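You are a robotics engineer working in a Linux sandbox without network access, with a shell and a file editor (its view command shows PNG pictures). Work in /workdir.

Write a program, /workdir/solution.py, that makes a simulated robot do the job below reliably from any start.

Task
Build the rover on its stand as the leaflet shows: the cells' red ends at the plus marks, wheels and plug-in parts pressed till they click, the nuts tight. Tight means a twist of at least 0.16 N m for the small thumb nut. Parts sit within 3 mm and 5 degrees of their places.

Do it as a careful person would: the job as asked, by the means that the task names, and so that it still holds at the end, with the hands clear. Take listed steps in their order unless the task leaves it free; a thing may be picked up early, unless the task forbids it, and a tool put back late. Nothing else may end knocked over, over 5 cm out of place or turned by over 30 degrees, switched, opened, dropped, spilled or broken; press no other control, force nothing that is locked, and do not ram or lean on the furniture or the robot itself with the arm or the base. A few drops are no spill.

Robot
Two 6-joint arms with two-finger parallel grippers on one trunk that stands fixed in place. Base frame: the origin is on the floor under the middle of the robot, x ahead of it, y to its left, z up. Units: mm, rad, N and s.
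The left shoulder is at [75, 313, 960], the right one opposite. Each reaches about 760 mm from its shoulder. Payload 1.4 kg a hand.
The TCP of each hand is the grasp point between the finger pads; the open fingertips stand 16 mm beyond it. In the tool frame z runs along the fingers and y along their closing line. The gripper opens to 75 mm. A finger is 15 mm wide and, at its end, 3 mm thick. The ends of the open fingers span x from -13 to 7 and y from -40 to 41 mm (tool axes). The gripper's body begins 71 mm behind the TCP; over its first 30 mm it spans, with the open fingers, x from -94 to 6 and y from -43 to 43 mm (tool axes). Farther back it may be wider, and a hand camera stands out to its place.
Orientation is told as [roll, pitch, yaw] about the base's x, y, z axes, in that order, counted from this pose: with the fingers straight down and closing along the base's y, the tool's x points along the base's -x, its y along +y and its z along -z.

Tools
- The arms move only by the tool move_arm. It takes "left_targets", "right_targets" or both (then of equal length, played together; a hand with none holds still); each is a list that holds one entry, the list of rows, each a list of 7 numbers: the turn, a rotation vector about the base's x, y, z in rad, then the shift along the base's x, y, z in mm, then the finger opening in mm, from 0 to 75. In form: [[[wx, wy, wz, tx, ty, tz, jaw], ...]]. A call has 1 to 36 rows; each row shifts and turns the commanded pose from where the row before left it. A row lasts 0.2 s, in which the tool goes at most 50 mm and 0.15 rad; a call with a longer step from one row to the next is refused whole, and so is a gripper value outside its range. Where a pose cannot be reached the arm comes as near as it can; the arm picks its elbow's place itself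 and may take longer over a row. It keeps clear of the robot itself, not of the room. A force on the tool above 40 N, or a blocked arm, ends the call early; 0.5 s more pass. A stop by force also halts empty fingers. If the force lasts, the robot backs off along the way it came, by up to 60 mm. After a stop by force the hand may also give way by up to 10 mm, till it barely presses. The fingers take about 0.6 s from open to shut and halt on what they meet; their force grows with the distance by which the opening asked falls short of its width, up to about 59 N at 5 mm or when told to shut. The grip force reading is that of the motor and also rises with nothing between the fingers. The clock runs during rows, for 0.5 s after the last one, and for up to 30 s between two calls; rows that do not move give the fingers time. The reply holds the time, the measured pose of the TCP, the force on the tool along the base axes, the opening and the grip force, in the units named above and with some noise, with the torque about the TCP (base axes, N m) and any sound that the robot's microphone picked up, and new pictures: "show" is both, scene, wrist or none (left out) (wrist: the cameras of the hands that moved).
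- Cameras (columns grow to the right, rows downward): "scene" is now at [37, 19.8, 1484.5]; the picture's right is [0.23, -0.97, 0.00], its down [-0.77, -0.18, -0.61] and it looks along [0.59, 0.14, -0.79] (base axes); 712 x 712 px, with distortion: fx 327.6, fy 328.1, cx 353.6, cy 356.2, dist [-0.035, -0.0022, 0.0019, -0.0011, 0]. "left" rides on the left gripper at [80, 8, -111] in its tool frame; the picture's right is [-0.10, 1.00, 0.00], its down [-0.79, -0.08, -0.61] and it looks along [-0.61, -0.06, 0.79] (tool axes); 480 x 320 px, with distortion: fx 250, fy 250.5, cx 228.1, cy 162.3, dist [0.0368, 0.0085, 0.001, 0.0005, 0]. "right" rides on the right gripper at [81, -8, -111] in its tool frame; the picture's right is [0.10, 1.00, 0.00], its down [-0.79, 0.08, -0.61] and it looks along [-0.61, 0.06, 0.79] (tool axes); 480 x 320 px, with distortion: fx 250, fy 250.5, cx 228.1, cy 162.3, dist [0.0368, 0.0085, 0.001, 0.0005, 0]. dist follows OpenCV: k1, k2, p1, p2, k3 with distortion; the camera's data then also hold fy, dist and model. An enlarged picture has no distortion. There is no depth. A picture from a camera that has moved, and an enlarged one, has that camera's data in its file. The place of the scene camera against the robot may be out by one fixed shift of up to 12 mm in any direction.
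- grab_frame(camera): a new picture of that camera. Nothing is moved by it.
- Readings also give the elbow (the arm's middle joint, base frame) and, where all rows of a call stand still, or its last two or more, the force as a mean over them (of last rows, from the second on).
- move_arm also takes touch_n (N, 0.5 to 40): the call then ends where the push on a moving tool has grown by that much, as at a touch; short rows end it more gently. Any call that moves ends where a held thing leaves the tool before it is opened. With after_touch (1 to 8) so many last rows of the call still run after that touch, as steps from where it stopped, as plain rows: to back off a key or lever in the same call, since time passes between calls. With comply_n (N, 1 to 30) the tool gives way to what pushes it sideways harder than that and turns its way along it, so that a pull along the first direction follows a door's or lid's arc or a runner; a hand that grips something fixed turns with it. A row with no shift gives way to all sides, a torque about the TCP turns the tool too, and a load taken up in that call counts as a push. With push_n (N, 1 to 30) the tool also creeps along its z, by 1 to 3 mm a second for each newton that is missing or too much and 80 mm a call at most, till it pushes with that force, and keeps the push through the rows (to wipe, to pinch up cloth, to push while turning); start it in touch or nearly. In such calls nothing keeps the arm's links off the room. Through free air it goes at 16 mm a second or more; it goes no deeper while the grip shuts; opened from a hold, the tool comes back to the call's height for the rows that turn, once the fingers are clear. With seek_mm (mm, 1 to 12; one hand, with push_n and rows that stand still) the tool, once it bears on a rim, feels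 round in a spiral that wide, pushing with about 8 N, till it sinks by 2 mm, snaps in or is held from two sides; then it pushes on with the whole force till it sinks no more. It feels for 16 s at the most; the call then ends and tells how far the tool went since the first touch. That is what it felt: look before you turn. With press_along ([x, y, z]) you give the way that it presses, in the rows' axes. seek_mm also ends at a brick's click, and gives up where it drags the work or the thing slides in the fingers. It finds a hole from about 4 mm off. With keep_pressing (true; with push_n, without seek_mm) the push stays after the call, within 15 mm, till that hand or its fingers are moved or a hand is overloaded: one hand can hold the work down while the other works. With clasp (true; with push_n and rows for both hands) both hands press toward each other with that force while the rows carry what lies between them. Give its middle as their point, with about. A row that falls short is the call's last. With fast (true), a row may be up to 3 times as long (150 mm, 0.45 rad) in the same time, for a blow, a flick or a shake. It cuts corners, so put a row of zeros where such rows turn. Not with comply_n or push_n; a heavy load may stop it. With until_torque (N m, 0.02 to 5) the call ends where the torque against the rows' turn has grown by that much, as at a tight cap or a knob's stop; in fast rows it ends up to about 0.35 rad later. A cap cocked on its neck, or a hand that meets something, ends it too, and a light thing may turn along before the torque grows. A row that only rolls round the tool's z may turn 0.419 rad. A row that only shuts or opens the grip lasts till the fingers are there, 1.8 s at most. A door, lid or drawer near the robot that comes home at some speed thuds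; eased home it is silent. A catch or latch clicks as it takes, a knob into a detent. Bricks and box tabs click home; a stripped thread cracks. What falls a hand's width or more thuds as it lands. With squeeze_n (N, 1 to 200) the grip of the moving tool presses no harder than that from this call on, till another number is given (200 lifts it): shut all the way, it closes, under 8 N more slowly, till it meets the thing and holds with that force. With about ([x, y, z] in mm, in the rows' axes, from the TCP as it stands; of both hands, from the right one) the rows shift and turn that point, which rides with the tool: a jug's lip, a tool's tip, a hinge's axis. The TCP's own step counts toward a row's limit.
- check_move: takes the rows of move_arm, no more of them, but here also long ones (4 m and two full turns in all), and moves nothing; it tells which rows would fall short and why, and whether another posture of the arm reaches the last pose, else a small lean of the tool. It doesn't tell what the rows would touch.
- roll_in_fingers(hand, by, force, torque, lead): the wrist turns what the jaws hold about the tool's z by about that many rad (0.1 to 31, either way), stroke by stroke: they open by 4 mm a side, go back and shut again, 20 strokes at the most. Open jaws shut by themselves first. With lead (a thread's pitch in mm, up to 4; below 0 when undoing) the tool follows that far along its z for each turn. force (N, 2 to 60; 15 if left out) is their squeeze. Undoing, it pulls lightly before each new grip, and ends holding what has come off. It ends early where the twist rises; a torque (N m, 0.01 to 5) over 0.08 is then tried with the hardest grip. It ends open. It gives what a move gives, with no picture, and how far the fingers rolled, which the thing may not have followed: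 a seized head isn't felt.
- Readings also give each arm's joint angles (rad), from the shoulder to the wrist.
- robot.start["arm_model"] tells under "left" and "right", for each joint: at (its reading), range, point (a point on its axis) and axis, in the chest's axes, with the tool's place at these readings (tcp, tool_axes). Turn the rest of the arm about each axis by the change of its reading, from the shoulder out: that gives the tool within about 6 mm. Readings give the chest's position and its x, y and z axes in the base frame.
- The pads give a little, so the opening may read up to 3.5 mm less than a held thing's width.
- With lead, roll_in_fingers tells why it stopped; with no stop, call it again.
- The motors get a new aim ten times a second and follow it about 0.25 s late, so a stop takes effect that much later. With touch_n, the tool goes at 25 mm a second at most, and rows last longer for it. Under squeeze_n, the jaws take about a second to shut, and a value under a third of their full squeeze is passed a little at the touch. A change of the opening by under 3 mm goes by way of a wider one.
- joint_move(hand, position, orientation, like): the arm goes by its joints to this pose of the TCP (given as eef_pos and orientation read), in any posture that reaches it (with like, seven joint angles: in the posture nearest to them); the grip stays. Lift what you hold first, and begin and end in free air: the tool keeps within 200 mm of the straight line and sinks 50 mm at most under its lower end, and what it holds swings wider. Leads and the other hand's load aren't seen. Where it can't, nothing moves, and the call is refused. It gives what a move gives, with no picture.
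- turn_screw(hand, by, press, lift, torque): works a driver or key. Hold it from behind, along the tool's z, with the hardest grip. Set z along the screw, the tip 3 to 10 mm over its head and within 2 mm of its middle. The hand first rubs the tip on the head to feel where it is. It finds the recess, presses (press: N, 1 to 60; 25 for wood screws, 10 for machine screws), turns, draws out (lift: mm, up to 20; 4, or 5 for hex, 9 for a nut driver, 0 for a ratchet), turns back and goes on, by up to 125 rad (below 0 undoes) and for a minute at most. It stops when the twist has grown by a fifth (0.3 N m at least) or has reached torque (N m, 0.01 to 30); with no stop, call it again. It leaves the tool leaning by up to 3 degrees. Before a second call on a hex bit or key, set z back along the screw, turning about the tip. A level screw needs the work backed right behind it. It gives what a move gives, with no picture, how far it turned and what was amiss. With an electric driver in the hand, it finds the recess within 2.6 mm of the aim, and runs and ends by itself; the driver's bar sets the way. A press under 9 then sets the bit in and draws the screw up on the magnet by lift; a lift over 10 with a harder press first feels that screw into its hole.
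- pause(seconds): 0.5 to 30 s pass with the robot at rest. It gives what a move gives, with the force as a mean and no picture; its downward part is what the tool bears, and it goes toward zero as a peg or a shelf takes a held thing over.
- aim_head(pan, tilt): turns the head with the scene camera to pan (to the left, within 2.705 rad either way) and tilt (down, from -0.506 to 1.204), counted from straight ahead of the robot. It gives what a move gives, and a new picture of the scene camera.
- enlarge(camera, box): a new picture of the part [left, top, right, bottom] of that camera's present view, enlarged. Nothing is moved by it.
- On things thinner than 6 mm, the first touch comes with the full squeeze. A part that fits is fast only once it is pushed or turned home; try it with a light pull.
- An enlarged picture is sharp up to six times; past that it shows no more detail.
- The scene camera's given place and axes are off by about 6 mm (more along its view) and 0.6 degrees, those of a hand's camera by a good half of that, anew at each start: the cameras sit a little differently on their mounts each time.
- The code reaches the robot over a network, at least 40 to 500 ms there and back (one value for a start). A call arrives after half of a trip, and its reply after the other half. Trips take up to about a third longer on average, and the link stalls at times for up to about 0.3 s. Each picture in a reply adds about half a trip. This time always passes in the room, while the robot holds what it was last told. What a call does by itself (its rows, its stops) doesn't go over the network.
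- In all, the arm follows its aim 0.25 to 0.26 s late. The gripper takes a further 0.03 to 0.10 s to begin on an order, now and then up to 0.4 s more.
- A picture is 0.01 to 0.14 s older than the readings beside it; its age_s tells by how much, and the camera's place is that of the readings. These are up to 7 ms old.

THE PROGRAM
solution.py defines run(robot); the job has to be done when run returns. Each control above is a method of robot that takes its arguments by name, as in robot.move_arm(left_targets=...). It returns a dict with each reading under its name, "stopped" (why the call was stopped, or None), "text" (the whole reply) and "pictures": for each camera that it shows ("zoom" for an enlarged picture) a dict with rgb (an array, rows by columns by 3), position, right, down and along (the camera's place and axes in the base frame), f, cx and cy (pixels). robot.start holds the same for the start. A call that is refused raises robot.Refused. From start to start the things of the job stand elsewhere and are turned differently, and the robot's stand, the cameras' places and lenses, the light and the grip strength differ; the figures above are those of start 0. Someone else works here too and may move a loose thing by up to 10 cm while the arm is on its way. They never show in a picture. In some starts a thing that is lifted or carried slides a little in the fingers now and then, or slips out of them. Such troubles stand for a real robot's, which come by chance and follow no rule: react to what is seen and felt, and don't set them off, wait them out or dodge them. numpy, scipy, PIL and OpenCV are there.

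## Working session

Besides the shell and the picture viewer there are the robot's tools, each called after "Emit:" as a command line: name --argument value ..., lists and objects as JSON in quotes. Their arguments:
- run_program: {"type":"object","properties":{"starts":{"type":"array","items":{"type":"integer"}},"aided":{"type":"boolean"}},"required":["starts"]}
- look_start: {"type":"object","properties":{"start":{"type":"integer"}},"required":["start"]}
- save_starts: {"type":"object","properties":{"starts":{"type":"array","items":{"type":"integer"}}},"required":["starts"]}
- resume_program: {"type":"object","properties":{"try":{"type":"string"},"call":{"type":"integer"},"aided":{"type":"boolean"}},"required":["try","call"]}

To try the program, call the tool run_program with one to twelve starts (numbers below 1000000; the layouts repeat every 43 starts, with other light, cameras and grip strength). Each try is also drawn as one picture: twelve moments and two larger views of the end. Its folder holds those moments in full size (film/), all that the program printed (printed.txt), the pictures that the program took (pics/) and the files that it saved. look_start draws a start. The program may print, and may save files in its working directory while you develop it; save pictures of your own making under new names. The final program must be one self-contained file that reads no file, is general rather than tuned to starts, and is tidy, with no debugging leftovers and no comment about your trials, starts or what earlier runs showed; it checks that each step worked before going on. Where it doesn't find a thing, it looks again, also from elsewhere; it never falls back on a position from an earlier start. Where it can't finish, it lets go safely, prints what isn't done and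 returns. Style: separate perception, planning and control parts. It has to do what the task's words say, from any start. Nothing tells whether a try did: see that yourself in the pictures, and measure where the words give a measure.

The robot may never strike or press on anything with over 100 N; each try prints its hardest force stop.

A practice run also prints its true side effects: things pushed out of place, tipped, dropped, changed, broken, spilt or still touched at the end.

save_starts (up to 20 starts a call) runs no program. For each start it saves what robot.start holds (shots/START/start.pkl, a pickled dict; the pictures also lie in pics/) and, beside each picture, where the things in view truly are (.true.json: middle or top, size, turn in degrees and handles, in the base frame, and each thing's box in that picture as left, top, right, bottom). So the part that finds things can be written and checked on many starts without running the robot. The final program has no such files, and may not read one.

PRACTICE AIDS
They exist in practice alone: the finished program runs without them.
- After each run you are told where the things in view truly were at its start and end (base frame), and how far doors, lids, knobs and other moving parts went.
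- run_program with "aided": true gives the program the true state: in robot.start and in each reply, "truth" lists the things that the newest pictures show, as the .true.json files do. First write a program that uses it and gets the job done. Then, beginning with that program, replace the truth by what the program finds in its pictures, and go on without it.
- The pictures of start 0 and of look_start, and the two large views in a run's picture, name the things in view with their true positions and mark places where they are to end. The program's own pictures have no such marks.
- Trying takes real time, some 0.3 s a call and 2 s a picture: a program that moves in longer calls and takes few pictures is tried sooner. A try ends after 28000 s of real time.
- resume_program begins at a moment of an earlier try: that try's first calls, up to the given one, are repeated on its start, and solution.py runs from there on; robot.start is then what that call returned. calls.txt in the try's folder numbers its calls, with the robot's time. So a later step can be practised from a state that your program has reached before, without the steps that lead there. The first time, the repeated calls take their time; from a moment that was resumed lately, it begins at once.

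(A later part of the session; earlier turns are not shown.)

```bash
cd /workdir; cat src/g_plan.py
```

```text
from f_eyes import *


# ======================================================================
# Planning: which hand takes a part, how, and along which way
# ======================================================================

def lattice(corners, pace):
    """Points that cover a quadrilateral."""
    a, b, c, d = np.asarray(corners, float)
    u, v = (np.linspace(0, 1, int(max(length(p), length(q)) / pace) + 2) for p, q in ((b - a, c - d), (d - a, c - b)))
    u, v = u[:, None, None], v[None, :, None]
    return ((1 - u) * (1 - v) * a + u * (1 - v) * b + u * v * c + (1 - u) * v * d).reshape(-1, 3)


def block_skin(x0, x1, y0, y1, z0, z1, pace):
    ring = [(x0, y0), (x1, y0), (x1, y1), (x0, y1)]
    sides = [[(*a, z0), (*b, z0), (*b, z1), (*a, z1)] for a, b in zip(ring, ring[1:] + ring[:1])]
    return np.vstack([lattice(face, pace) for face in sides + [[(*p, z1) for p in ring]]])


@functools.cache
def hand_skin():
    """Points on the shut hand, how each moves as the jaws open, and the gap that it should keep from things."""
    finger = np.vstack([lattice([(a[1], a[k], a[0]), (a[2], a[k], a[0]), (b[2], b[k], b[0]), (b[1], b[k], b[0])], 5 if b[0] > -20 else 12)
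                        for a, b in zip(FINGER_SECTIONS, FINGER_SECTIONS[1:]) for k in (3, 4)])
    rigid = np.vstack([block_skin(-94, 6, -43, 43, -100, -70, 16), block_skin(-94, 25, -50, 50, -200, -105, 30),
                       block_skin(20, 96, -24, 24, -135, -97, 16)])
    points = np.vstack([finger, finger * [1, -1, 1], rigid])
    opening = np.repeat([0.5, -0.5, 0], [len(finger), len(finger), len(rigid)])[:, None] * Y
    return points, opening, np.interp(-points[:, 2], [-10, 70], [2.5, 8])


def hand_points(opening):
    points, slide, _ = hand_skin()
    return points + slide * np.asarray(opening)[..., None, None]


class Terrain:
    """A map of the heights on the bench, in cells of 1 mm."""

    GAPS, HALF = (0, 1, 2, 3, 5, 8, 16), np.array([340, 620])

    def __init__(self, bench, without=()):
        self.corner = bench.chassis.pose[:2, 3] - self.HALF
        heights = np.full(2 * self.HALF, bench.level, np.float32)
        for body in bench.bodies([bench.mat, *without]) + bench.obstacles:
            points, planes = apply(body.pose, body.shape.points), body.shape.planes @ inverse(body.pose)
            for (a, b), (c, d) in zip(body.shape.point_ranges, body.shape.face_ranges):
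                self.raise_to(heights, points[a:b], planes[c:d])
        self.maps = {}
        for gap in range(self.GAPS[-1] + 1):
            if gap in self.GAPS:
                self.maps[gap] = heights
            heights = cv2.dilate(heights, cv2.getStructuringElement(cv2.MORPH_RECT if gap % 2 else cv2.MORPH_CROSS, (3, 3)))

    def raise_to(self, heights, points, planes):
        """Raise the map to the upper side of a convex solid."""
        flat = points[:, :2] - self.corner
        low, high = (np.clip(v, 0, heights.shape).astype(int) for v in (flat.min(axis=0), flat.max(axis=0) + 2))
        if np.all(high > low):
            inside = cv2.fillConvexPoly(np.zeros(high - low, np.uint8), cv2.convexHull(np.int32((flat - low)[:, ::-1] * 16)), 1, shift=4)
            x, y = (np.arange(a, b) + c for a, b, c in zip(low, high, self.corner))
            top = np.full(inside.shape, points[:, 2].max())
            for a, b, c, d in planes[planes[:, 2] > 0.2]:
                top = np.minimum(top, -(a * x[:, None] + b * y + d) / c)
            window = heights[low[0]:high[0], low[1]:high[1]]
            np.maximum(window, top, out=window, where=inside > 0, casting="unsafe")

    def heights(self, points, gap):
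        """The greatest heights within a gap round some points."""
        x, y = (np.clip((points[..., k] - self.corner[k] + 0.5).astype(int), 0, 2 * self.HALF[k] - 1) for k in (0, 1))
        return self.maps[gap][x, y]

    def clearance(self, points):
        """How far, up to 8 mm, each point is from the things on the bench."""
        clear = np.full(points.shape[:-1], 8.0)
        near = points[..., 2] < self.heights(points, 8) + 8
        close = points[near]
        clear[near] = np.max([np.minimum(gap, close[:, 2] - self.heights(close, gap)) for gap in self.GAPS[:-1]], axis=0)
        return clear

    def headroom(self, points):
        """How far some points stand above all that is near them."""
        return (points[..., 2] - self.heights(points, 16)).min(axis=-1)


class Grasps:
    """Ways to hold a kind of part: the tool's pose in the part's frame, the width and a cost for each.

    turns are the turns that map the part onto itself; those that turn it over cost a little.
    """

    def __init__(self, kind, tools, widths, costs):
        self.tools, self.widths, self.costs = np.array(tools), np.array(widths), np.array(costs)
        spins = [np.eye(3)] if kind.axis is None else [turn(kind.axis * a) for a in np.radians(np.arange(0, 360, 10))]
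        self.turns = np.array([pose(axes=twin @ spin) for twin in kind.twins for spin in spins])
        self.turn_costs = (0 if kind is SPACER else 0.8) * (np.arange(len(self.turns)) >= len(spins))


@functools.cache
def grasps_of(kind):
    """All the grasps in which the fingers meet a part only with their pads."""
    found, shape = [], kind.shape
    for point, closing, width, cost in kind.pinches:
        skin = hand_points(width + 1.5)
        skin = skin[skin[:, 2] > -110]
        lengthwise = kind.axis is not None and abs(closing @ kind.axis) > 0.9
        start = -X if closing[2] > 0.9 else unit(np.cross(closing, np.cross(closing, Z)))
        pitches = np.radians(np.arange(-45, 46, 15) if lengthwise else np.arange(0, 360, 7.5))
        signs = (1, -1) if kind.axis is None or lengthwise else (1,)
        for pitch, sign, (bite, loss) in itertools.product(pitches, signs, kind.bites):
            along = turn(closing * pitch) @ start
            tool = pose(point - bite * along, np.c_[np.cross(sign * closing, along), sign * closing, along])
            points = apply(tool, skin)
            points = points[np.linalg.norm(points - kind.middle, axis=1) < kind.radius + 1]
            depth = np.maximum.reduceat(points @ shape.planes[:, :3].T + shape.planes[:, 3], [a for a, _ in shape.face_ranges], axis=1)
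            if depth.min(initial=1) > 0.2:
                found.append((tool, width, cost + loss))
    return Grasps(kind, *zip(*found))


def posture_costs(arm, tools, entry=Z):
    """Best are joints far from their stops, fingers that point down and close level, and a camera that looks down past the robot."""
    costs = np.full(tools.shape[:-2], np.inf)
    downward = (tools[..., 2, 2] < -0.5) & (np.abs(tools[..., 2, 1]) < 0.65)
    T = tools[downward]
    away = T.copy()
    away[:, :3, 3] += 20 * entry + 45 * Z
    q = arm.calibration.joints(T)
    margin = np.minimum(arm.margin(q), arm.margin(arm.calibration.joints(away)))
    view, place, to_camera = -(T[:, 2, :3] @ arm.mount[:3, 2]), T[:, :3, 3], T[:, :3, :3] @ arm.mount[:3, 3]
    passing = place + to_camera * np.clip((PLATE_TOP - place[:, 2:]) / np.maximum(to_camera[:, 2:], 1), 0, 1)
    hidden = np.clip((PLATE_FRONT + 25 - passing[:, 0]) / 15, 0, 1) * (np.abs(passing[:, 1]) < PLATE_SIDE)
    cost = (0.6 * np.maximum(0.16 / np.maximum(margin, 0.03) - 1, 0) + 4 * np.maximum(q[:, 2] - 2.5, 0) + 1.5 * (1 + T[:, 2, 2])
            + 6 * T[:, 2, 1] ** 2 + 4.5 * np.maximum(0.6 - view, 0) + 3 * hidden)
    for tool, loss in arm.shunned:
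        unlike = (3 - np.sum(T[:, :3, :3] * tool[:3, :3], axis=(1, 2))) / 0.1 + np.sum((place - tool[:3, 3]) ** 2, axis=1) / 20 ** 2
        cost += loss * np.exp(-unlike)
    costs[downward] = np.where(margin > 0.03, cost, np.inf)
    return costs


def crowding(tools, openings, terrain):
    """A cost for how near the hand comes to things, and to the robot's body, at each of some poses."""
    costs = np.zeros(len(tools))
    for k in range(0, len(tools), 100):
        T = tools[k:k + 100]
        points = hand_points(openings[k:k + 100]) @ np.swapaxes(T[:, :3, :3], 1, 2) + T[:, None, :3, 3]
        share = (terrain.clearance(points) / hand_skin()[2]).min(axis=1, initial=1)
        before_robot = (points[..., 2] < PLATE_TOP - 20) & (np.abs(points[..., 1]) < PLATE_SIDE + 10)
        too_near = (before_robot * (PLATE_FRONT + 23 - points[..., 0])).max(axis=1, initial=0)
        costs[k:k + 100] = np.where(share > 0.3, 6 * (1 - share) ** 2 + 0.15 * too_near, np.inf)
    return costs


class Stance:
    """The best way for one arm to have each grasp on a part at one pose.

    It is worked out lazily: costs holds lower bounds until work_out has been called for a grasp.
    """

    PLAY = ((6.0, 0.0), (4.0, 0.2), (2.5, 0.6))

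    def __init__(self, arm, grasps, at, terrain, entry=Z, releasing=False):
        self.arm, self.grasps, self.terrain, self.entry, self.releasing = arm, grasps, terrain, entry, releasing
        self.turned = at @ grasps.turns
        self.postures = posture_costs(arm, self.turned[None] @ grasps.tools[:, None], entry) + grasps.turn_costs
        self.costs = self.postures.min(axis=1)
        self.done = ~np.isfinite(self.costs)
        self.spins, self.openings = np.zeros(len(self.costs), int), np.zeros(len(self.costs))

    def work_out(self, chosen):
        chosen = chosen[~self.done[chosen]]
        self.costs[chosen], self.done[chosen] = np.inf, True
        for spins, (play, loss) in itertools.product(np.argsort(self.postures[chosen], axis=1).T, self.PLAY):
            hopeful = self.postures[chosen, spins] + loss < self.costs[chosen] - 0.1
            if hopeful.any():
                k, spin = chosen[hopeful], spins[hopeful]
                opening = np.minimum(self.grasps.widths[k] + 2 * play * (0.7 if self.releasing else 1), WIDEST_JAW)
                costs = self.postures[k, spin] + loss + crowding(self.turned[spin] @ self.grasps.tools[k], opening, self.terrain)
                better = costs < self.costs[k]
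                self.costs[k[better]], self.openings[k[better]], self.spins[k[better]] = costs[better], opening[better], spin[better]


def cheapest(stances):
    """The cost and the number of the grasp that serves best in all of some stances."""
    while True:
        costs = stances[0].grasps.costs + sum(s.costs for s in stances)
        order = np.argsort(costs)
        if not np.isfinite(costs[order[0]]) or all(s.done[order[0]] for s in stances):
            return costs[order[0]], order[0]
        for stance in stances:
            stance.work_out(order[~stance.done[order] & np.isfinite(costs[order])][:12])


class Carry:
    """The cheapest way to take a part from one pose to another with one grasp, given a stance for each arm at both."""

    def __init__(self, takes, leaves):
        (self.cost, k), take, leave = min(((cheapest(pair), *pair) for pair in zip(takes, leaves)), key=lambda c: c[0][0])
        self.arm, self.entry, self.grasp, self.width = take.arm, leave.entry, take.grasps.tools[k], take.grasps.widths[k]
        self.start, self.opening, self.take_cost = take.turned[take.spins[k]], take.openings[k], take.costs[k]
        self.goal, self.release = leave.turned[leave.spins[k]], leave.openings[k]
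        self.part = self.seat = None

    def tool(self, way, aside=(0, 0), spin=0.0):
        """The tool's pose when the part is some way short of its goal, and maybe a little aside and spun."""
        across = unit(X - self.entry * self.entry[0])
        shift = way * self.entry + aside[0] * across + aside[1] * np.cross(self.entry, across)
        return nudged(self.goal, np.r_[spin * self.entry, shift]) @ inverse(self.arm.hold)

    def bearing(self, way, force, aside=(0, 0), spin=0.0):
        """The aim with which the part, if it is held up at that pose, is pressed toward its goal."""
        tool = self.tool(way, aside, spin)
        return self.arm.bearing(tool, (tool @ self.arm.hold)[:3, 3], -force * self.entry)

    def gentle_force(self):
        return 6.0 / self.arm.softness(self.goal[:3, 3], self.entry)

    def shun(self, loss):
        self.arm.shunned += [(self.start @ self.grasp, loss), (self.goal @ self.grasp, loss)]

    def way_left(self):
        return (self.arm.pose @ self.arm.hold - self.goal)[:3, 3] @ self.entry


class Stroke:
    """The best clockwise turn that an arm can give a nut on its post with one of some grasps."""

    STEP, LONGEST, OPENING = np.radians(5), 32, 32.0

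    def __init__(self, arm, at, tools, losses, terrain):
        spins = np.array([at @ pose(axes=rot_z(-a)) for a in np.arange(72) * self.STEP])
        tools, losses = tools[(at @ tools)[:, 2, 2] < -0.5], losses[(at @ tools)[:, 2, 2] < -0.5]
        T = spins[None] @ tools[:, None]
        costs = posture_costs(arm, T)
        open_ = costs < 3.5
        cramped = crowding(T[open_], np.full(open_.sum(), self.OPENING), terrain)
        costs[open_] += np.where(cramped < 1.5, cramped, np.inf)
        costs[~open_] = np.inf
        worst = np.maximum.accumulate([np.roll(costs, -n, axis=1) for n in range(self.LONGEST + 1)])
        totals = 0.5 * worst + losses[:, None] + 30 / (np.arange(self.LONGEST + 1)[:, None, None] + 0.5)
        self.arm, self.cost = arm, totals.min(initial=np.inf)
        if np.isfinite(self.cost):
            n, k, spin = np.unravel_index(totals.argmin(), totals.shape)
            self.angle, self.start, self.grasp = n * self.STEP, spins[spin], tools[k]

    def tool(self, angle, height):
        """The tool's pose when it has turned by an angle, with the nut at some height over its seat."""
        return shifted(self.start, height * Z) @ pose(axes=rot_z(-angle)) @ self.grasp

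    def height(self, nut):
        return (nut.pose - self.start)[2, 3]

    def path(self, angles, heights, pace, force=0.0):
        n = int(abs(angles[1] - angles[0]) / pace) + 1
        return [self.arm.bearing(self.tool(*at), self.start[:3, 3], -force * Z)
                for at in np.linspace(*np.transpose([angles, heights]), n + 1)[1:]]


class Planner:
    """Chooses the next carry for a seat: straight there if it can, else to a better place on the bench."""

    REGRASP = 4.0

    def __init__(self, bench, arms):
        self.bench, self.arms = bench, arms

    def stances(self, kind, at, terrain, **options):
        return [Stance(arm, grasps_of(kind), at, terrain, **options) for arm in self.arms]

    def next_carry(self, seat):
        kind, chassis = seat.kind, self.bench.chassis.pose
        parts = self.bench.loose(kind)
        seats = [s for s in STEPS[STEPS.index(seat):] if s.kind is kind and self.bench.mounted(s) is None][:len(parts)]
        takes = [self.stances(kind, p.pose, Terrain(self.bench, [p])) for p in parts]
        terrain = Terrain(self.bench, parts)
        leaves = [self.stances(kind, chassis @ s.pose, terrain, entry=chassis[:3, :3] @ s.entry, releasing=True) for s in seats]
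        carries = [[Carry(take, leave) for take in takes] for leave in leaves]
        order = min(itertools.permutations(range(len(parts)), len(seats)), key=lambda order: 0.01 * self.way(parts[order[0]], seat)
                    * (kind is not SPACER) + sum(min(row[k].cost, 12) for row, k in zip(carries, order)))
        k = next((k for k in order if self.way(parts[k], seat) < 15), order[0])
        carry = carries[0][k]
        carry.seat = seat
        least = min(cheapest([s])[0] for s in leaves[0]) + min(cheapest([s])[0] for s in takes[k])
        if not np.isfinite(least):
            raise Trouble(f"no hand can get at the {kind.name} or its place")
        if carry.cost > least + self.REGRASP:
            carry = min(carry, self.detour(parts[k], takes[k], leaves[0]), key=lambda c: c.cost)
        if not np.isfinite(carry.cost):
            raise Trouble(f"no way is found to bring the {kind.name} to its place")
        carry.part = parts[k]
        return carry

    def way(self, part, seat):
        return length(part.pose[:3, 3] - (self.bench.chassis.pose @ seat.pose)[:3, 3])

    def free_places(self, part, terrain):
        """Level places with room round them, in easy reach of the left, both or the right arm."""
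        bench, room = self.bench, part.kind.radius + 14
        x0, y0 = bench.chassis.pose[:2, 3]
        spots = np.array([(x, y, 0) for x in np.arange(bench.front + room + 10, x0 + 130, 10) for y in np.arange(y0 - 480, y0 + 480, 10)])
        ring = np.array([(r * np.cos(a), r * np.sin(a), 0) for r in np.linspace(0, room, 5) for a in np.arange(12) * np.pi / 6])
        heights = terrain.heights(spots[:, None] + ring, 5)
        spots[:, 2] = heights.max(axis=1)
        spots = spots[(np.ptp(heights, axis=1) < 1) & (spots[:, 2] < bench.level + BOARD_HEIGHT + 1)]
        cramped = np.clip(terrain.heights(spots[:, None] + 3 * ring, 16) - spots[:, 2:], 0, 40).mean(axis=1)
        return [spots[np.argmin(np.hypot(spots[:, 0] - 400, spots[:, 1] - y) + 8 * cramped)] for y in (260, 0, -260)] if len(spots) else []

    def resting_poses(self, part, terrain):
        """Poses in which a part can be put down at the free places."""
        kind = part.kind
        for place, rest in itertools.product(self.free_places(part, terrain), resting_turns(kind)):
            upright = kind.axis is not None and abs(rest[2] @ kind.axis) > 0.99
            if rest[2, 2] > 0.99 or kind is SPACER or part.pose[2, 2] < 0.8:
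                for yaw in [0] if upright else np.radians(np.arange(0, 360 if len(kind.twins) == 1 else 180, 45)):
                    axes = rot_z(yaw) @ rest
                    yield pose(place - axes @ kind.middle - Z * ((kind.shape.points - kind.middle) @ axes[2]).min(), axes)

    def detour(self, part, takes, leaves):
        """The first carry of the cheapest chain that rests the part once or twice on its way."""
        terrain = Terrain(self.bench, [part])
        stops = [self.stances(part.kind, at, terrain) for at in self.resting_poses(part, terrain)]
        carries = [Carry(takes, stop) for stop in stops]
        onward = np.array([Carry(stop, leaves).cost for stop in stops])
        totals = np.array([c.cost for c in carries]) + self.REGRASP + onward
        for k in np.argsort([c.cost for c in carries])[:8]:
            for later in np.argsort(onward)[:6]:
                ends = carries[k].cost + 2 * self.REGRASP + onward[later]
                if ends < totals.min():
                    totals[k] = min(totals[k], ends + Carry(stops[k], stops[later]).cost)
        for carry, total in zip(carries, totals):
            carry.cost = total
        return min(carries, key=lambda c: c.cost, default=Carry(takes, leaves))

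    def confirm(self, carry):
        """Tell whether a carry is still good, now that its part has been seen from near."""
        part = carry.part
        tool = part.pose @ carry.grasp
        cost = posture_costs(carry.arm, tool[None]) + crowding(tool[None], np.array([carry.opening]), Terrain(self.bench, [part]))
        return is_near(tool, carry.start @ carry.grasp, 15, 17) and cost[0] < carry.take_cost + 1.5

    def in_place(self, part, seat):
        """Tell whether a part that need not click lies in a seat already."""
        goal = self.bench.chassis.pose @ seat.pose
        return not seat.kind.push and is_near(turned_like(part.kind, part.pose, goal), goal, 2, 4)

    def held(self, arm):
        return Grasps(arm.load.kind, [inverse(arm.hold)], [arm.held_width + 0.5], [0])

    def adjust(self, carry):
        """Bring a carry into line with how its part sits in the fingers; tell whether it can still be done."""
        arm = carry.arm
        stance = Stance(arm, self.held(arm), carry.goal, Terrain(self.bench, [arm.load]), carry.entry, releasing=True)
        if np.isfinite(cheapest([stance])[0]):
            carry.goal, carry.release = stance.turned[stance.spins[0]], stance.openings[0]
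            return True
        return is_near(carry.tool(0), carry.goal @ carry.grasp, 3.5, 4)

    def set_down(self, carry):
        """Turn a carry into one that rests its part on the bench; tell whether a place is found."""
        arm = carry.arm
        terrain = Terrain(self.bench, [arm.load])
        stances = [Stance(arm, self.held(arm), at, terrain) for at in self.resting_poses(arm.load, terrain)]
        stance = min(stances, key=lambda s: cheapest([s])[0], default=None)
        if stance is None or not np.isfinite(stance.costs[0]):
            return False
        carry.seat, carry.entry, carry.goal, carry.release = None, Z, stance.turned[stance.spins[0]], stance.openings[0]
        return True

    def first_turn(self, carry):
        """Spin the goal of a nut so that the hand can go on to turn it; returns the angle by which it can."""
        arm = carry.arm
        over = pose(axes=NUT.twins[int(carry.goal[2, 2] < 0)])
        stroke = Stroke(arm, self.bench.chassis.pose @ carry.seat.pose, inverse(arm.hold @ over)[None], np.zeros(1),
                        Terrain(self.bench, [arm.load]))
        if not np.isfinite(stroke.cost):
            return 0.0
        carry.goal = stroke.start @ over
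        return stroke.angle

    def stroke(self, nut):
        at, terrain, grasps = self.bench.chassis.pose @ nut.seat.pose, Terrain(self.bench, [nut]), grasps_of(NUT)
        firm = grasps.costs < 0.8
        stroke = min((Stroke(arm, at, grasps.tools[firm], grasps.costs[firm], terrain) for arm in self.arms), key=lambda s: s.cost)
        if not np.isfinite(stroke.cost) or stroke.angle < 0.3:
            raise Trouble("no hand can turn the nut")
        return stroke

    def practice_postures(self, arm):
        """Unlike postures over the bench, each with an opening, in which an arm can learn its errors."""
        side = -arm.linkage.sign
        for x, y, z, roll, pitch, opening in ((-130, 90, 130, 0, 0.15, 75), (-60, 170, 110, 0.9, 0.1, 45), (-70, 60, 90, -0.7, 0.45, 30)):
            place = self.bench.chassis.pose[:3, 3] + (x, side * y, z)
            out = place[:2] - arm.linkage.base[:2]
            axes = rot_z(np.arctan2(out[1], out[0])) @ rot_y(np.pi - pitch) @ rot_z(side * roll)
            while arm.margin(arm.calibration.joints(pose(place, axes))) < 0.1 and length(place[:2] - arm.linkage.base[:2]) > 300:
                place[:2] -= 10 * unit(out)
            yield arm.calibration.joints(pose(place, axes)), opening

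    def lookouts(self, near):
        """Arms and tool poses from which the hands' cameras cover the bench, beginning near some place."""
        middle, terrain = np.r_[self.bench.chassis.pose[:2, 3], self.bench.level], Terrain(self.bench)
        places = [middle + (x, y, 0) for x in (-90, 90) for y in (-400, -200, 0, 200, 400)]
        axes = [pose(axes=rot_z(yaw) @ rot_y(np.pi + lean) @ rot_z(roll))
                for yaw, lean, roll in itertools.product(np.arange(12) * np.pi / 6, (0, 0.3, 0.6), np.arange(12) * np.pi / 6)]
        for place in sorted(places, key=lambda p: length((p - near)[:2])):
            rated = []
            for arm in self.arms:
                tools = pose(place) @ np.array(axes) @ pose(-apply(arm.mount, (0, -50, 250)))
                costs = posture_costs(arm, tools) + 3 * tools[:, 2, :3] @ arm.mount[:3, 2]
                rated += [(costs[k], arm, tools[k]) for k in np.argsort(costs)[:40]
                          if np.isfinite(costs[k]) and terrain.headroom(apply(tools[k], hand_points(WIDEST_JAW))) > 25]
            if rated:
                yield min(rated, key=lambda r: r[0])[1:]


def parking(arm):
    return arm.linkage.joints(pose((230, -480 * arm.linkage.sign, 1020), rot_y(np.pi)))


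def carried_points(arm, opening=None):
    """Points on the hand and on what it holds, in the tool frame."""
    points = hand_points(arm.width if opening is None else opening)
    return points if arm.load is None else np.vstack([points, apply(arm.hold, arm.load.shape.points)])


def above(arm, tool, terrain, least, room=18):
    """A pose at least some way over a tool pose, at which the hand and its load stand clear of the bench."""
    for rise in np.arange(least, least + 100, 4):
        lifted = shifted(tool, rise * Z)
        if terrain.headroom(apply(lifted, carried_points(arm))) > room:
            return lifted
    return shifted(tool, (least + 30) * Z)


def route(arm, goal, terrain):
    """Joint angles that lead to a posture over everything on the bench."""
    points, best = carried_points(arm, max(arm.width, arm.jaw)), None
    for lift, fold in ((0, 0), (0.05, 0), (0.1, 0), (0.17, 0.03), (0.26, 0.08), (0.4, 0.25), (0.6, 0.5)):
        up = np.array([0, -lift, fold, 0, 0, 0])
        path = arm.sweep(arm.q + up) + arm.sweep(goal + up, arm.q + up) + arm.sweep(goal, goal + up) if lift else arm.sweep(goal)
        room = np.array([terrain.headroom(apply(arm.calibration.tool(q), points)) for q in [arm.q] + path])
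        steps = np.arange(len(room))
        wanted = np.minimum(np.minimum(room[0] - 3 + 5 * steps, room[-1] - 3 + 5 * steps[::-1]), 35)
        shortfall = np.max(wanted - room)
        if best is None or shortfall < best[0]:
            best = shortfall, path, room.min() - min(room[0], room[-1], 8)
        if shortfall <= 0:
            break
    if best[2] < -4:
        raise Trouble("no free way is found for the arm")
    return best[1]


def way_out(tool):
    """The direction nearest to straight up in which open fingers slide off a part."""
    return unit(Z - tool[2, 1] * tool[:3, 1])
```

```bash
cd /workdir; cat src/e_arm.py src/f_eyes.py
```

```text
from d_bench import *


# ======================================================================
# The arms: kinematics, and what the hand cameras teach about their errors
# ======================================================================

class Linkage:
    """The six joints of one arm, as its motors reckon them."""

    SHOULDER, UPPER_ARM, FOREARM, WRIST, TOOL = 20.0, 264.0, (-60.0, 0, 245.0), 74.0, (44.0, 0, 166.3)

    def __init__(self, start, name):
        model = start["arm_model"][name]
        self.sign = 1 if name == "right" else -1
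        self.ranges = np.array([r for r in model["range"] if r[1] > r[0]])
        self.base = np.array(start["chest position"]) + [*model["point"][0][:2], 0]

    def chain(self, q):
        """The tool's pose, and a point on each joint's axis with that axis."""
        place, R, points, axes = self.base, np.eye(3), [], []
        for angle, axis, link in zip(q, (self.sign * Z, Y, Y, Y, self.sign * X, Y),
                                     (self.SHOULDER * X, self.UPPER_ARM * Z, self.FOREARM, self.WRIST * Z, 0 * Z, 0 * Z)):
            points.append(place)
            axes.append(R @ axis)
            R = R @ (rot_x if axis[0] else rot_y if axis[1] else rot_z)(angle * axis.sum())
            place = place + R @ link
        R = R @ rot_x(-self.sign * np.pi / 2)
        return pose(place + R @ self.TOOL, R), np.array(points), np.array(axes)

    def tool(self, q):
        return self.chain(q)[0]

    def joints(self, T):
        """The joint angles for one pose or an array of them; a pose out of reach gives a straight elbow."""
        s, R = self.sign, T[..., :3, :3]
        x, y, z = np.moveaxis(T[..., :3, 3] - R @ self.TOOL - self.base, -1, 0)
        swing = np.arctan2(y, x)
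        M = R @ rot_x(s * np.pi / 2)
        c, n = np.cos(swing)[..., None], np.sin(swing)[..., None]
        outward, sideways = c * M[..., 0, :] + n * M[..., 1, :], c * M[..., 1, :] - n * M[..., 0, :]
        slope = np.arctan2(s * outward[..., 1], s * M[..., 2, 1]) % (2 * np.pi)
        out, up = np.hypot(x, y) - self.SHOULDER - self.WRIST * np.sin(slope), z - self.WRIST * np.cos(slope)
        a, b = self.UPPER_ARM, length(self.FOREARM)
        bend = np.arccos(np.clip((out ** 2 + up ** 2 - a * a - b * b) / (2 * a * b), -1, 1))
        lift = np.arctan2(out, up) - np.arctan2(b * np.sin(bend), a + b * np.cos(bend))
        elbow = bend + self.straight_elbow()
        return np.stack([s * swing, lift, elbow, slope - lift - elbow, np.arccos(np.clip(sideways[..., 1], -1, 1)),
                         np.arctan2(s * sideways[..., 0], -s * sideways[..., 2])], axis=-1)

    def straight_elbow(self):
        return np.arctan2(-self.FOREARM[0], self.FOREARM[2])


class Calibration:
    """A Kalman filter for where the tool truly is on the bench, given the motors' angles.

    Its state: joint offsets, the joints' sag per N m, the base's turn and shift, and a local turn and
    shift of the tool, which fades as the tool moves on.
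    """

    OFFSET, SAG, BASE, LOCAL = (slice(k, k + 6) for k in (0, 6, 12, 18))
    DEVIATION = np.r_[np.radians([0.8, 0.8, 0.8, 2.5, 2.5, 2.8, 0.2, 0.2, 0.2, 1, 1, 1, 0.7, 0.7, 0.7]), 10, 10, 12,
                      np.radians([0.25] * 3), [1.2] * 3]
    MASSES = np.array([0, 0.8, 0.6, 0.4, 0.4, 1.0])

    def __init__(self, linkage):
        self.linkage, self.last = linkage, None
        self.state, self.doubt = np.zeros(24), np.diag(self.DEVIATION ** 2)

    def loads(self, q):
        """The torque of the arm's weight about each joint."""
        T, points, axes = self.linkage.chain(q)
        middles = (points + np.vstack([points[1:], T[:3, 3]])) / 2
        return np.array([np.cross(self.MASSES[j:] @ (middles[j:] - points[j]), -9.81e-3 * Z) @ axes[j] for j in range(6)])

    def bent(self, q):
        return self.state[self.OFFSET] + self.state[self.SAG] * self.loads(q)

    def base(self):
        return nudged(pose(self.linkage.base), self.state[self.BASE]) @ pose(-self.linkage.base)

    def tool(self, q):
        return nudged(self.base() @ self.linkage.tool(q + self.bent(q)), self.state[self.LOCAL])

    def joints(self, T):
        """The motor angles that bring the tool to one pose, or to each of an array of poses."""
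        T = np.array(T)
        T[..., :3, :3] = turn(-self.state[self.LOCAL][:3]) @ T[..., :3, :3]
        T[..., :3, 3] -= self.state[self.LOCAL][3:]
        q = self.linkage.joints(inverse(self.base()) @ T)
        if q.ndim == 1:
            return q - self.bent(q - self.bent(q))
        return q - self.bent(np.array([0, 0.6, 1.2, 1.1, 1.57, 0]))

    def arrive(self, q):
        """Let the local error fade by the way that the tool has come."""
        T = self.linkage.tool(q)
        if self.last is not None:
            step = difference(T, self.last)
            fade = np.ones(24)
            fade[self.LOCAL] = np.exp(-(length(step[3:]) + 200 * length(step[:3]) + 8) / 200)
            self.state = self.state * fade
            self.doubt = self.doubt * np.outer(fade, fade) + np.diag((1 - fade ** 2) * self.DEVIATION ** 2)
        self.last = T

    def loosen(self, times):
        """Allow for a local error some times larger than is usual."""
        self.doubt[self.LOCAL, self.LOCAL] += np.diag((times * self.DEVIATION[self.LOCAL]) ** 2)

    def effects(self, q, place):
        """How each number of the state turns and shifts a frame that the tool carries at a place."""
        T, points, axes = self.linkage.chain(q + self.bent(q))
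        base = self.base()
        points, axes = apply(base, points), axes @ base[:3, :3].T
        joints = np.c_[axes, np.cross(axes, place - points)].T
        rigid = [np.block([[np.eye(3), np.zeros((3, 3))], [np.cross(np.eye(3), place - about).T, np.eye(3)]])
                 for about in (points[0], apply(base, T[:3, 3]))]
        return np.hstack([joints, joints * self.loads(q), *rigid])

    def spread(self, q, place):
        effects = self.effects(q, place)
        return effects @ self.doubt @ effects.T

    def learn(self, q, mount, seen, doubt):
        """Take in where a fit, begun from this filter's own guess, has found the camera."""
        before, prior = self.state.copy(), self.doubt
        for _ in range(3):
            camera = self.tool(q) @ mount
            effects = self.effects(q, camera[:3, 3])
            expected = effects @ prior @ effects.T
            gain = prior @ effects.T @ np.linalg.inv(expected)
            self.state = before + gain @ (difference(seen, camera) + effects @ (self.state - before))
        gained = np.linalg.inv(doubt) - np.linalg.inv(expected) + np.diag([1e2] * 3 + [1e-3] * 3)
        noise = 3 * np.linalg.inv(gained) + spread(0.1, 0.3)
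        self.doubt = prior - prior @ effects.T @ np.linalg.inv(expected + noise) @ effects @ prior


# ======================================================================
# Control: moving an arm against the friction in its joints
# ======================================================================

class Slip(Exception):
    """A part has slipped in the fingers or out of them."""


class Arm:
    """One arm with its gripper. Poses are true poses of the tool on the bench.

    load is the part that it holds, and hold that part's pose in the tool frame. Friction lets each joint trail
    its aim by up to a play; aim is reckoned from the rows sent and drawn toward what the readings tell.
    shunned lists tool poses that have not worked, each with a cost.
    """

    PLAY = np.array([2.6, 7.5, 3.0, 3.2, 3.4, 2.7]) / 1000
    STIFFNESS = np.array([80, 80, 80, 10, 10, 10]) * 1000.0
    LONGEST_CALL = 36

    def __init__(self, robot, name):
        self.robot, self.name = robot, name
        self.linkage = Linkage(robot.start, name)
        self.calibration = Calibration(self.linkage)
        self.load = self.hold = self.held_width = self.halt = None
        self.jaw, self.sounds, self.shunned = WIDEST_JAW, [], []
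        self.read(robot.start)
        self.aim = self.target = self.q
        self.unsure = 3.0
        self.mount = inverse(self.linkage.tool(self.q)) @ View(robot.start["pictures"][name]).reported

    def read(self, reply):
        self.sounds += re.findall(r"\w+", " ".join(re.findall(r"heard:(.*)", reply["text"])))
        if self.name + "_eef_pos" in reply:
            axes = Rotation.from_euler("xyz", reply[self.name + "_orientation"]).as_matrix() @ np.diag([-1.0, 1, -1])
            self.q = self.linkage.joints(pose(reply[self.name + "_eef_pos"], axes))
            self.width = reply[self.name + "_gripper_width"]

    @property
    def pose(self):
        return self.calibration.tool(self.q)

    def stops(self):
        """The least and the greatest motor angles; a joint's offset brings one of its stops nearer."""
        offsets = self.calibration.state[Calibration.OFFSET]
        return self.linkage.ranges[:, 0] - np.minimum(offsets, 0), self.linkage.ranges[:, 1] - np.maximum(offsets, 0)

    def within_reach(self, q):
        low, high = self.stops()
        low[2] = self.linkage.straight_elbow() + 0.14
        return np.clip(q, low + 0.012, high - 0.012)

    def margin(self, q):
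        """How far, in rad, a posture keeps from the joints' stops and, in like measure, from singular postures."""
        low, high = self.stops()
        spare = (Linkage.UPPER_ARM + length(Linkage.FOREARM)) * (1 - np.cos((q[..., 2] - self.linkage.straight_elbow()) / 2))
        return np.min([np.minimum(q - low, high - q).min(axis=-1), spare / 130, (np.sin(q[..., 4]) - 0.35) / 2], axis=0)

    def levers(self, q, point, way):
        """The torque in each joint, in N mm, for each newton that the hand exerts at a point."""
        return way @ self.calibration.effects(q, point)[3:, :6]

    def bearing(self, tool, point, force):
        """The aim with which the arm, if it is held up at a tool pose, exerts a force at a point and nothing else."""
        q = self.calibration.joints(tool)
        return q + self.levers(q, point, force) / self.STIFFNESS

    def softness(self, point, way):
        """By how many millimetres the hand gives at a point for each newton."""
        return np.sum(self.levers(self.q, point, way) ** 2 / self.STIFFNESS)

    def send(self, rows, **options):
        """Play some rows; tell whether they ran to their end, and else note why not in halt."""
        for k in range(0, len(rows), self.LONGEST_CALL):
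            call = [[float(v) for v in (*row, self.jaw)] for row in rows[k:k + self.LONGEST_CALL]]
            reply = self.robot.move_arm(**{self.name + "_targets": [call]}, show="none", **options)
            self.read(reply)
            self.halt = reply["stopped"] or ("the pose is out of reach" if "out of reach" in reply["text"] else None)
            if self.halt:
                self.aim, self.unsure = self.q, 3.0
            if self.load is not None and self.width < self.held_width - 5:
                self.aim, self.unsure = self.q, 3.0
                raise Slip(f"the {self.load.kind.name} has slipped")
            if self.halt:
                return False
        return True

    def follow(self, path, pause=0, rest=0, free=True, **options):
        """Lead the joints through a path, each one's aim ahead of it by its play, with still rows before and after."""
        path, rows = np.array([self.q, *map(self.within_reach, path)]), []
        leads = self.PLAY * np.tanh((path - path[np.maximum(np.arange(len(path)) - 4, 0)]) / 0.002)
        last, self.target = self.linkage.tool(self.aim), path[-1]
        for q in (path + leads)[1:]:
            aim = self.linkage.tool(q)
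            step = difference(aim, last)
            n = int(max(length(step[:3]) / 0.147, length(step[3:]) / 48)) + 1
            rows += [step / n] * n
            last, self.aim = aim, q
        if not self.send([np.zeros(6)] * pause + rows + [np.zeros(6)] * rest, **options):
            return False
        self.unsure += 0.1 + 4 * length(self.q - path[0])
        if free:
            self.take_stock()
        return True

    def take_stock(self):
        """In free air, the way by which the arm has missed its target tells how its aim lies."""
        self.aim = self.aim + (self.q - self.target) * self.unsure / (1 + self.unsure)
        self.unsure /= 1 + self.unsure

    def move(self, path, **options):
        """Follow a path that has to run to its end."""
        if not self.follow(path, **options):
            raise Trouble(f"the {self.name} arm was stopped: {self.halt}")

    def line(self, goal, pace, start=None):
        """Joint angles along the straight way to a pose, pace mm apart."""
        start = self.pose if start is None else start
        step = difference(goal, start)
        n = int(max(length(step[3:]), 150 * length(step[:3])) / pace) + 1
        return [self.calibration.joints(nudged(start, step * k / n)) for k in range(1, n + 1)]

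    def sweep(self, goal, start=None):
        """Joint angles evenly spaced from one posture to another."""
        start = self.q if start is None else start
        n = int(np.max(np.abs(goal - start) * [13, 13, 9, 7, 7, 7])) + 1
        return list(np.linspace(start, goal, n + 1)[1:])

    def go(self, goal, pace, **options):
        self.move(self.line(goal, pace), **options)

    def settle(self, goal, way, within, tries=4):
        """Bring the tool near a pose in free air; a miss along one way counts for less."""
        for _ in range(tries):
            miss = difference(goal, self.pose)
            if length(miss[3:] - 0.6 * way * (way @ miss[3:])) < within and length(miss[:3]) < 0.012:
                return
            self.go(goal, 5)

    def grip(self, opening, squeeze=200, rest=0):
        self.jaw = float(np.clip(opening, 0, WIDEST_JAW))
        self.send([np.zeros(6)] * (1 + rest), squeeze_n=squeeze)

    def can_reach(self, tools):
        """Ask the robot whether its own body lets the tool pass through some poses."""
        postures = [self.q] + [self.within_reach(self.calibration.joints(T)) for T in tools]
        path = [self.linkage.tool(q) for q in [*np.linspace(*postures[:2], 10), *postures[2:]]]
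        rows = [[float(v) for v in (*difference(b, a), self.jaw)] for a, b in zip(path, path[1:])]
        text = self.robot.check_move(**{self.name + "_targets": [rows]})["text"]
        short = re.search(r"fall short: rows? ([\d, ]+)", text)
        return short is None or max(map(int, re.findall(r"\d+", short.group(1)))) < 9
from e_arm import *


# ======================================================================
# Perception: looking with the hands' cameras
# ======================================================================

def spun_like(kind, at, like):
    """The pose of a part, spun about its axis if it is round, so that it comes nearest to another pose."""
    if kind.axis is None:
        return at
    tilt = Rotation.align_vectors([at[:3, :3] @ kind.axis], [like[:3, :3] @ kind.axis])[0].as_matrix()
    return pose(at[:3, 3], tilt @ like[:3, :3])


def turned_like(kind, at, like):
    """Of the poses in which a part fills the same space, the one that is nearest to another pose."""
    return min((spun_like(kind, at @ pose(axes=twin), like) for twin in kind.twins), key=lambda T: length(difference(T, like)[:3]))


def is_near(at, goal, way, degrees):
    miss = difference(at, goal)
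    return length(miss[3:]) < way and length(miss[:3]) < np.radians(degrees)


def hand_bodies(arm, frame, riding, weight=0):
    """The fingers and the palm; frame is the tool's pose."""
    return [Body(FINGERS[s], frame @ pose((0, s * arm.width / 2, 0)), riding=riding, weight=weight)
            for s in (1, -1)] + [Body(PALM, frame, riding=riding, weight=0)]


class Sight:
    """What a hand's camera shows now, with an enlargement round one part. It also teaches the arm where it is."""

    def __init__(self, arm, bench, part=None):
        self.arm, self.bench, self.part = arm, bench, part
        if arm.load is not None:
            arm.load.pose = arm.pose @ arm.hold
        self.views = [self.picture(arm.robot.grab_frame(camera=arm.name), arm.name)]
        if part is not None:
            self.enlarge(part)
        arm.calibration.arrive(arm.q)
        self.hand = hand_bodies(arm, inverse(arm.mount), True)
        self.sure = self.place_camera()
        self.camera = arm.pose @ arm.mount

    def picture(self, reply, name):
        self.arm.read(reply)
        return View(reply["pictures"][name])

    def enlarge(self, part):
        seen = apply(inverse(self.arm.pose @ self.arm.mount) @ part.pose, part.shape.points)
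        pixels, size = self.views[0].pixels(seen), self.views[0].size
        span = size * np.clip(np.max((np.ptp(pixels, axis=0) + 50) / size), 0.33, 0.6)
        corner = np.clip((pixels.min(axis=0) + pixels.max(axis=0) - span) / 2, 0, size - span)
        reply = self.arm.robot.enlarge(camera=self.arm.name, box=[int(v) for v in (*corner, *(corner + span))])
        self.views[1:] = [self.picture(reply, "zoom")]

    def place_camera(self):
        """Fit the camera to the known things; tell whether they bear it out."""
        arm, bench = self.arm, self.bench
        guess = arm.pose @ arm.mount
        bodies = [Body(b.shape, b.pose, weight=b.weight) for b in bench.fixtures()] + self.hand
        bodies += [Body(p.shape, p.pose, weight=0 if p is self.part or p.rough else 0.5) for p in bench.parts if p is not arm.load]
        if arm.load is not None:
            bodies.append(Body(arm.load.shape, inverse(arm.mount) @ arm.hold, riding=True, weight=0))
        for looseness in (0, 5):
            arm.calibration.loosen(looseness)
            expected = arm.calibration.spread(arm.q, guess[:3, 3])
            reach = 1.8 * self.views[0].f * np.sqrt(np.trace(expected[:3, :3]) + np.trace(expected[3:, 3:]) / 200 ** 2)
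            coarse = Fit(self.views[:1], guess, expected, bodies)
            coarse.slide(np.clip(reach, 10, 45)).refine((16, 12, 6) if reach > 16 else (8, 4))
            fit = Fit(self.views, guess, expected, bodies)
            fit.eye.pose = coarse.camera
            fit.refine((5, 3, 2))
            if fit.eye.support > 0.45 and fit.eye.count > 40:
                note("  look", arm.name[0], difference(fit.camera, guess), fit.eye.support, fit.eye.count)
                arm.calibration.learn(arm.q, arm.mount, fit.camera, fit.eye.doubt)
                return True
        note("  look FAILED", arm.name[0], difference(fit.camera, guess), fit.eye.support, fit.eye.count)
        return False

    def fit(self, at, freedom, reaches=(8, 4)):
        """The part's body, fitted from a pose within some freedom."""
        kind = self.part.kind
        body = Body(kind.shape, at, freedom)
        bodies = [body] + hiding(self.bench.bodies([self.part]), apply(at, kind.middle), 120) + self.hand
        fit = Fit(self.views, self.camera, None, bodies)
        Fit(self.views[:1], self.camera, None, bodies).refine(reaches)
        fit.refine((6, 4, 3, 2))
        body.pose = spun_like(kind, body.pose, at)
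        return body

    def search(self):
        """A search in this view, for which the part in question is not on the bench."""
        bench = copy.copy(self.bench)
        bench.parts = [p for p in bench.parts if p is not self.part]
        return Search(self.views[0], self.camera, bench, self.hand)


class Eyes:
    """Keeps the bench, the held parts and the arms' calibrations up to date."""

    BACKDROP = Shape([box(-3000, 3000, -3000, 3000, 1000, 1001, (125, 120, 100), plain=True, shiny=True)])

    def __init__(self, robot):
        self.survey = Survey(robot)
        self.bench, view = self.survey.run()
        Search(view, self.survey.camera, self.bench).complete()

    def review(self):
        """Go over the bench again with the head's camera."""
        view = self.survey.again(self.bench)
        Search(view, self.survey.camera, self.bench).complete()

    def look(self, arm, part=None):
        return Sight(arm, self.bench, part)

    def scan(self, arm):
        """Look with a hand's camera for the parts that the bench lacks."""
        sight = self.look(arm)
        if sight.sure:
            Search(sight.views[0], sight.camera, self.bench, sight.hand).complete()

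    def find_mount(self, arm, doubt):
        """Tell from the fingers where the camera sits on the hand; returns the doubt that is left."""
        view = View(arm.robot.grab_frame(camera=arm.name)["pictures"][arm.name])
        bodies = hand_bodies(arm, np.eye(4), False, 1) + [Body(self.BACKDROP, arm.mount, weight=0)]
        fit = Fit([view], arm.mount, doubt, bodies).refine((20, 12, 6, 3))
        if fit.eye.support < 0.5:
            return doubt
        arm.mount = fit.camera
        return 2 * fit.eye.doubt

    def locate(self, arm, part):
        """Note how a loose part lies, searching round its last place if need be."""
        sight = self.look(arm, part)
        readings = [(sight.fit(part.pose, part.freedom), part.level)]
        if part.rough or readings[0][0].support < 0.6:
            others = sight.search().candidates(part.kind, lambda place: length((place - part.middle)[:2]) < 140)[:5]
            if others and length(others[0].middle - part.middle) > 12:
                sight.enlarge(others[0])
            readings += [(sight.fit(p.pose, p.freedom), p.level) for p in others]
        body, level = max(readings, key=lambda r: r[0].support + 0.06 * r[1] + 0.03 * (r is readings[0]))
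        note("locate", part.kind.name, difference(body.pose, part.pose), level, [round(r[0].support, 2) for r in readings], body.count)
        if body.support < (0.5 if part.rough else 0.4):
            self.bench.lose(part)
            raise Trouble(f"the {part.kind.name} is not where it was")
        part.pose, part.level, part.rough = turned_like(part.kind, body.pose, part.pose), level, False

    def see_grasped(self, arm, part):
        """Note how a part sits in the fingers that have just shut on it."""
        freedom = spread((1.5, 1.5, 2), (1.5, 1.5, 0.4)) if part.level else spread(4, 1.5)
        body = self.look(arm, part).fit(part.pose, freedom)
        note("grasped", difference(body.pose, part.pose), body.support, body.count)
        if body.support > 0.3:
            part.pose = body.pose
        arm.load, arm.hold, arm.held_width = part, inverse(arm.pose) @ part.pose, arm.width

    def see_load(self, arm):
        """Note where the hand and its load are; the load may have slid or swung between the pads."""
        sight = self.look(arm, arm.load)
        if not sight.sure:
            raise Trouble(f"the {arm.name} hand's camera does not make out the bench")
        kind, at = arm.load.kind, arm.pose @ arm.hold
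        body = sight.fit(at, spread(0.6, 0.35))
        change = difference(body.pose, at)
        if body.support < 0.6 or length(change[3:]) > 0.7 or length(change[:3]) > 0.025:
            pinch, freedom = apply(arm.pose, PINCH_POINT), spread((1.5, 8, 1.5), (3, 0.4, 3), arm.pose)
            swings = [pose(pinch, turn(arm.pose[:3, 1] * a)) @ pose(-pinch) for a in (0, -0.25, 0.25)[:1 if body.support > 0.6 else 3]]
            slid = max((sight.fit(swing @ at, freedom, (16, 8, 4)) for swing in swings), key=lambda b: b.support)
            note("  slid?", change, body.support, difference(slid.pose, at), slid.support)
            if slid.support > body.support - 0.02:
                body = slid
        note("hold", difference(inverse(arm.pose) @ body.pose, arm.hold), body.support, body.count)
        if body.support < 0.3 and body.count > 30:
            raise Trouble(f"the {kind.name} is not made out in the fingers")
        arm.load.pose, arm.hold = body.pose, inverse(arm.pose) @ body.pose

    def see_left(self, arm, part):
        """Tell whether a part lies where the hand has left it."""
        body = self.look(arm, part).fit(part.pose, spread(1.5, (1, 1, 0.5)))
        note("left", difference(body.pose, part.pose), body.support, body.count)
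        return body.support > 0.35 and is_near(body.pose, part.pose, 2.8, 4.5)

    def see_nut(self, arm, nut):
        """Note how high a nut stands on its post."""
        body = self.look(arm, nut).fit(nut.pose, spread((1, 1, 0), (0.3, 0.3, 1.5)))
        note("nut", difference(body.pose, self.bench.chassis.pose @ nut.seat.pose)[3:], body.support)
        if body.support > 0.4:
            nut.pose = shifted(nut.pose, Z * (body.pose - nut.pose)[2, 3])
```

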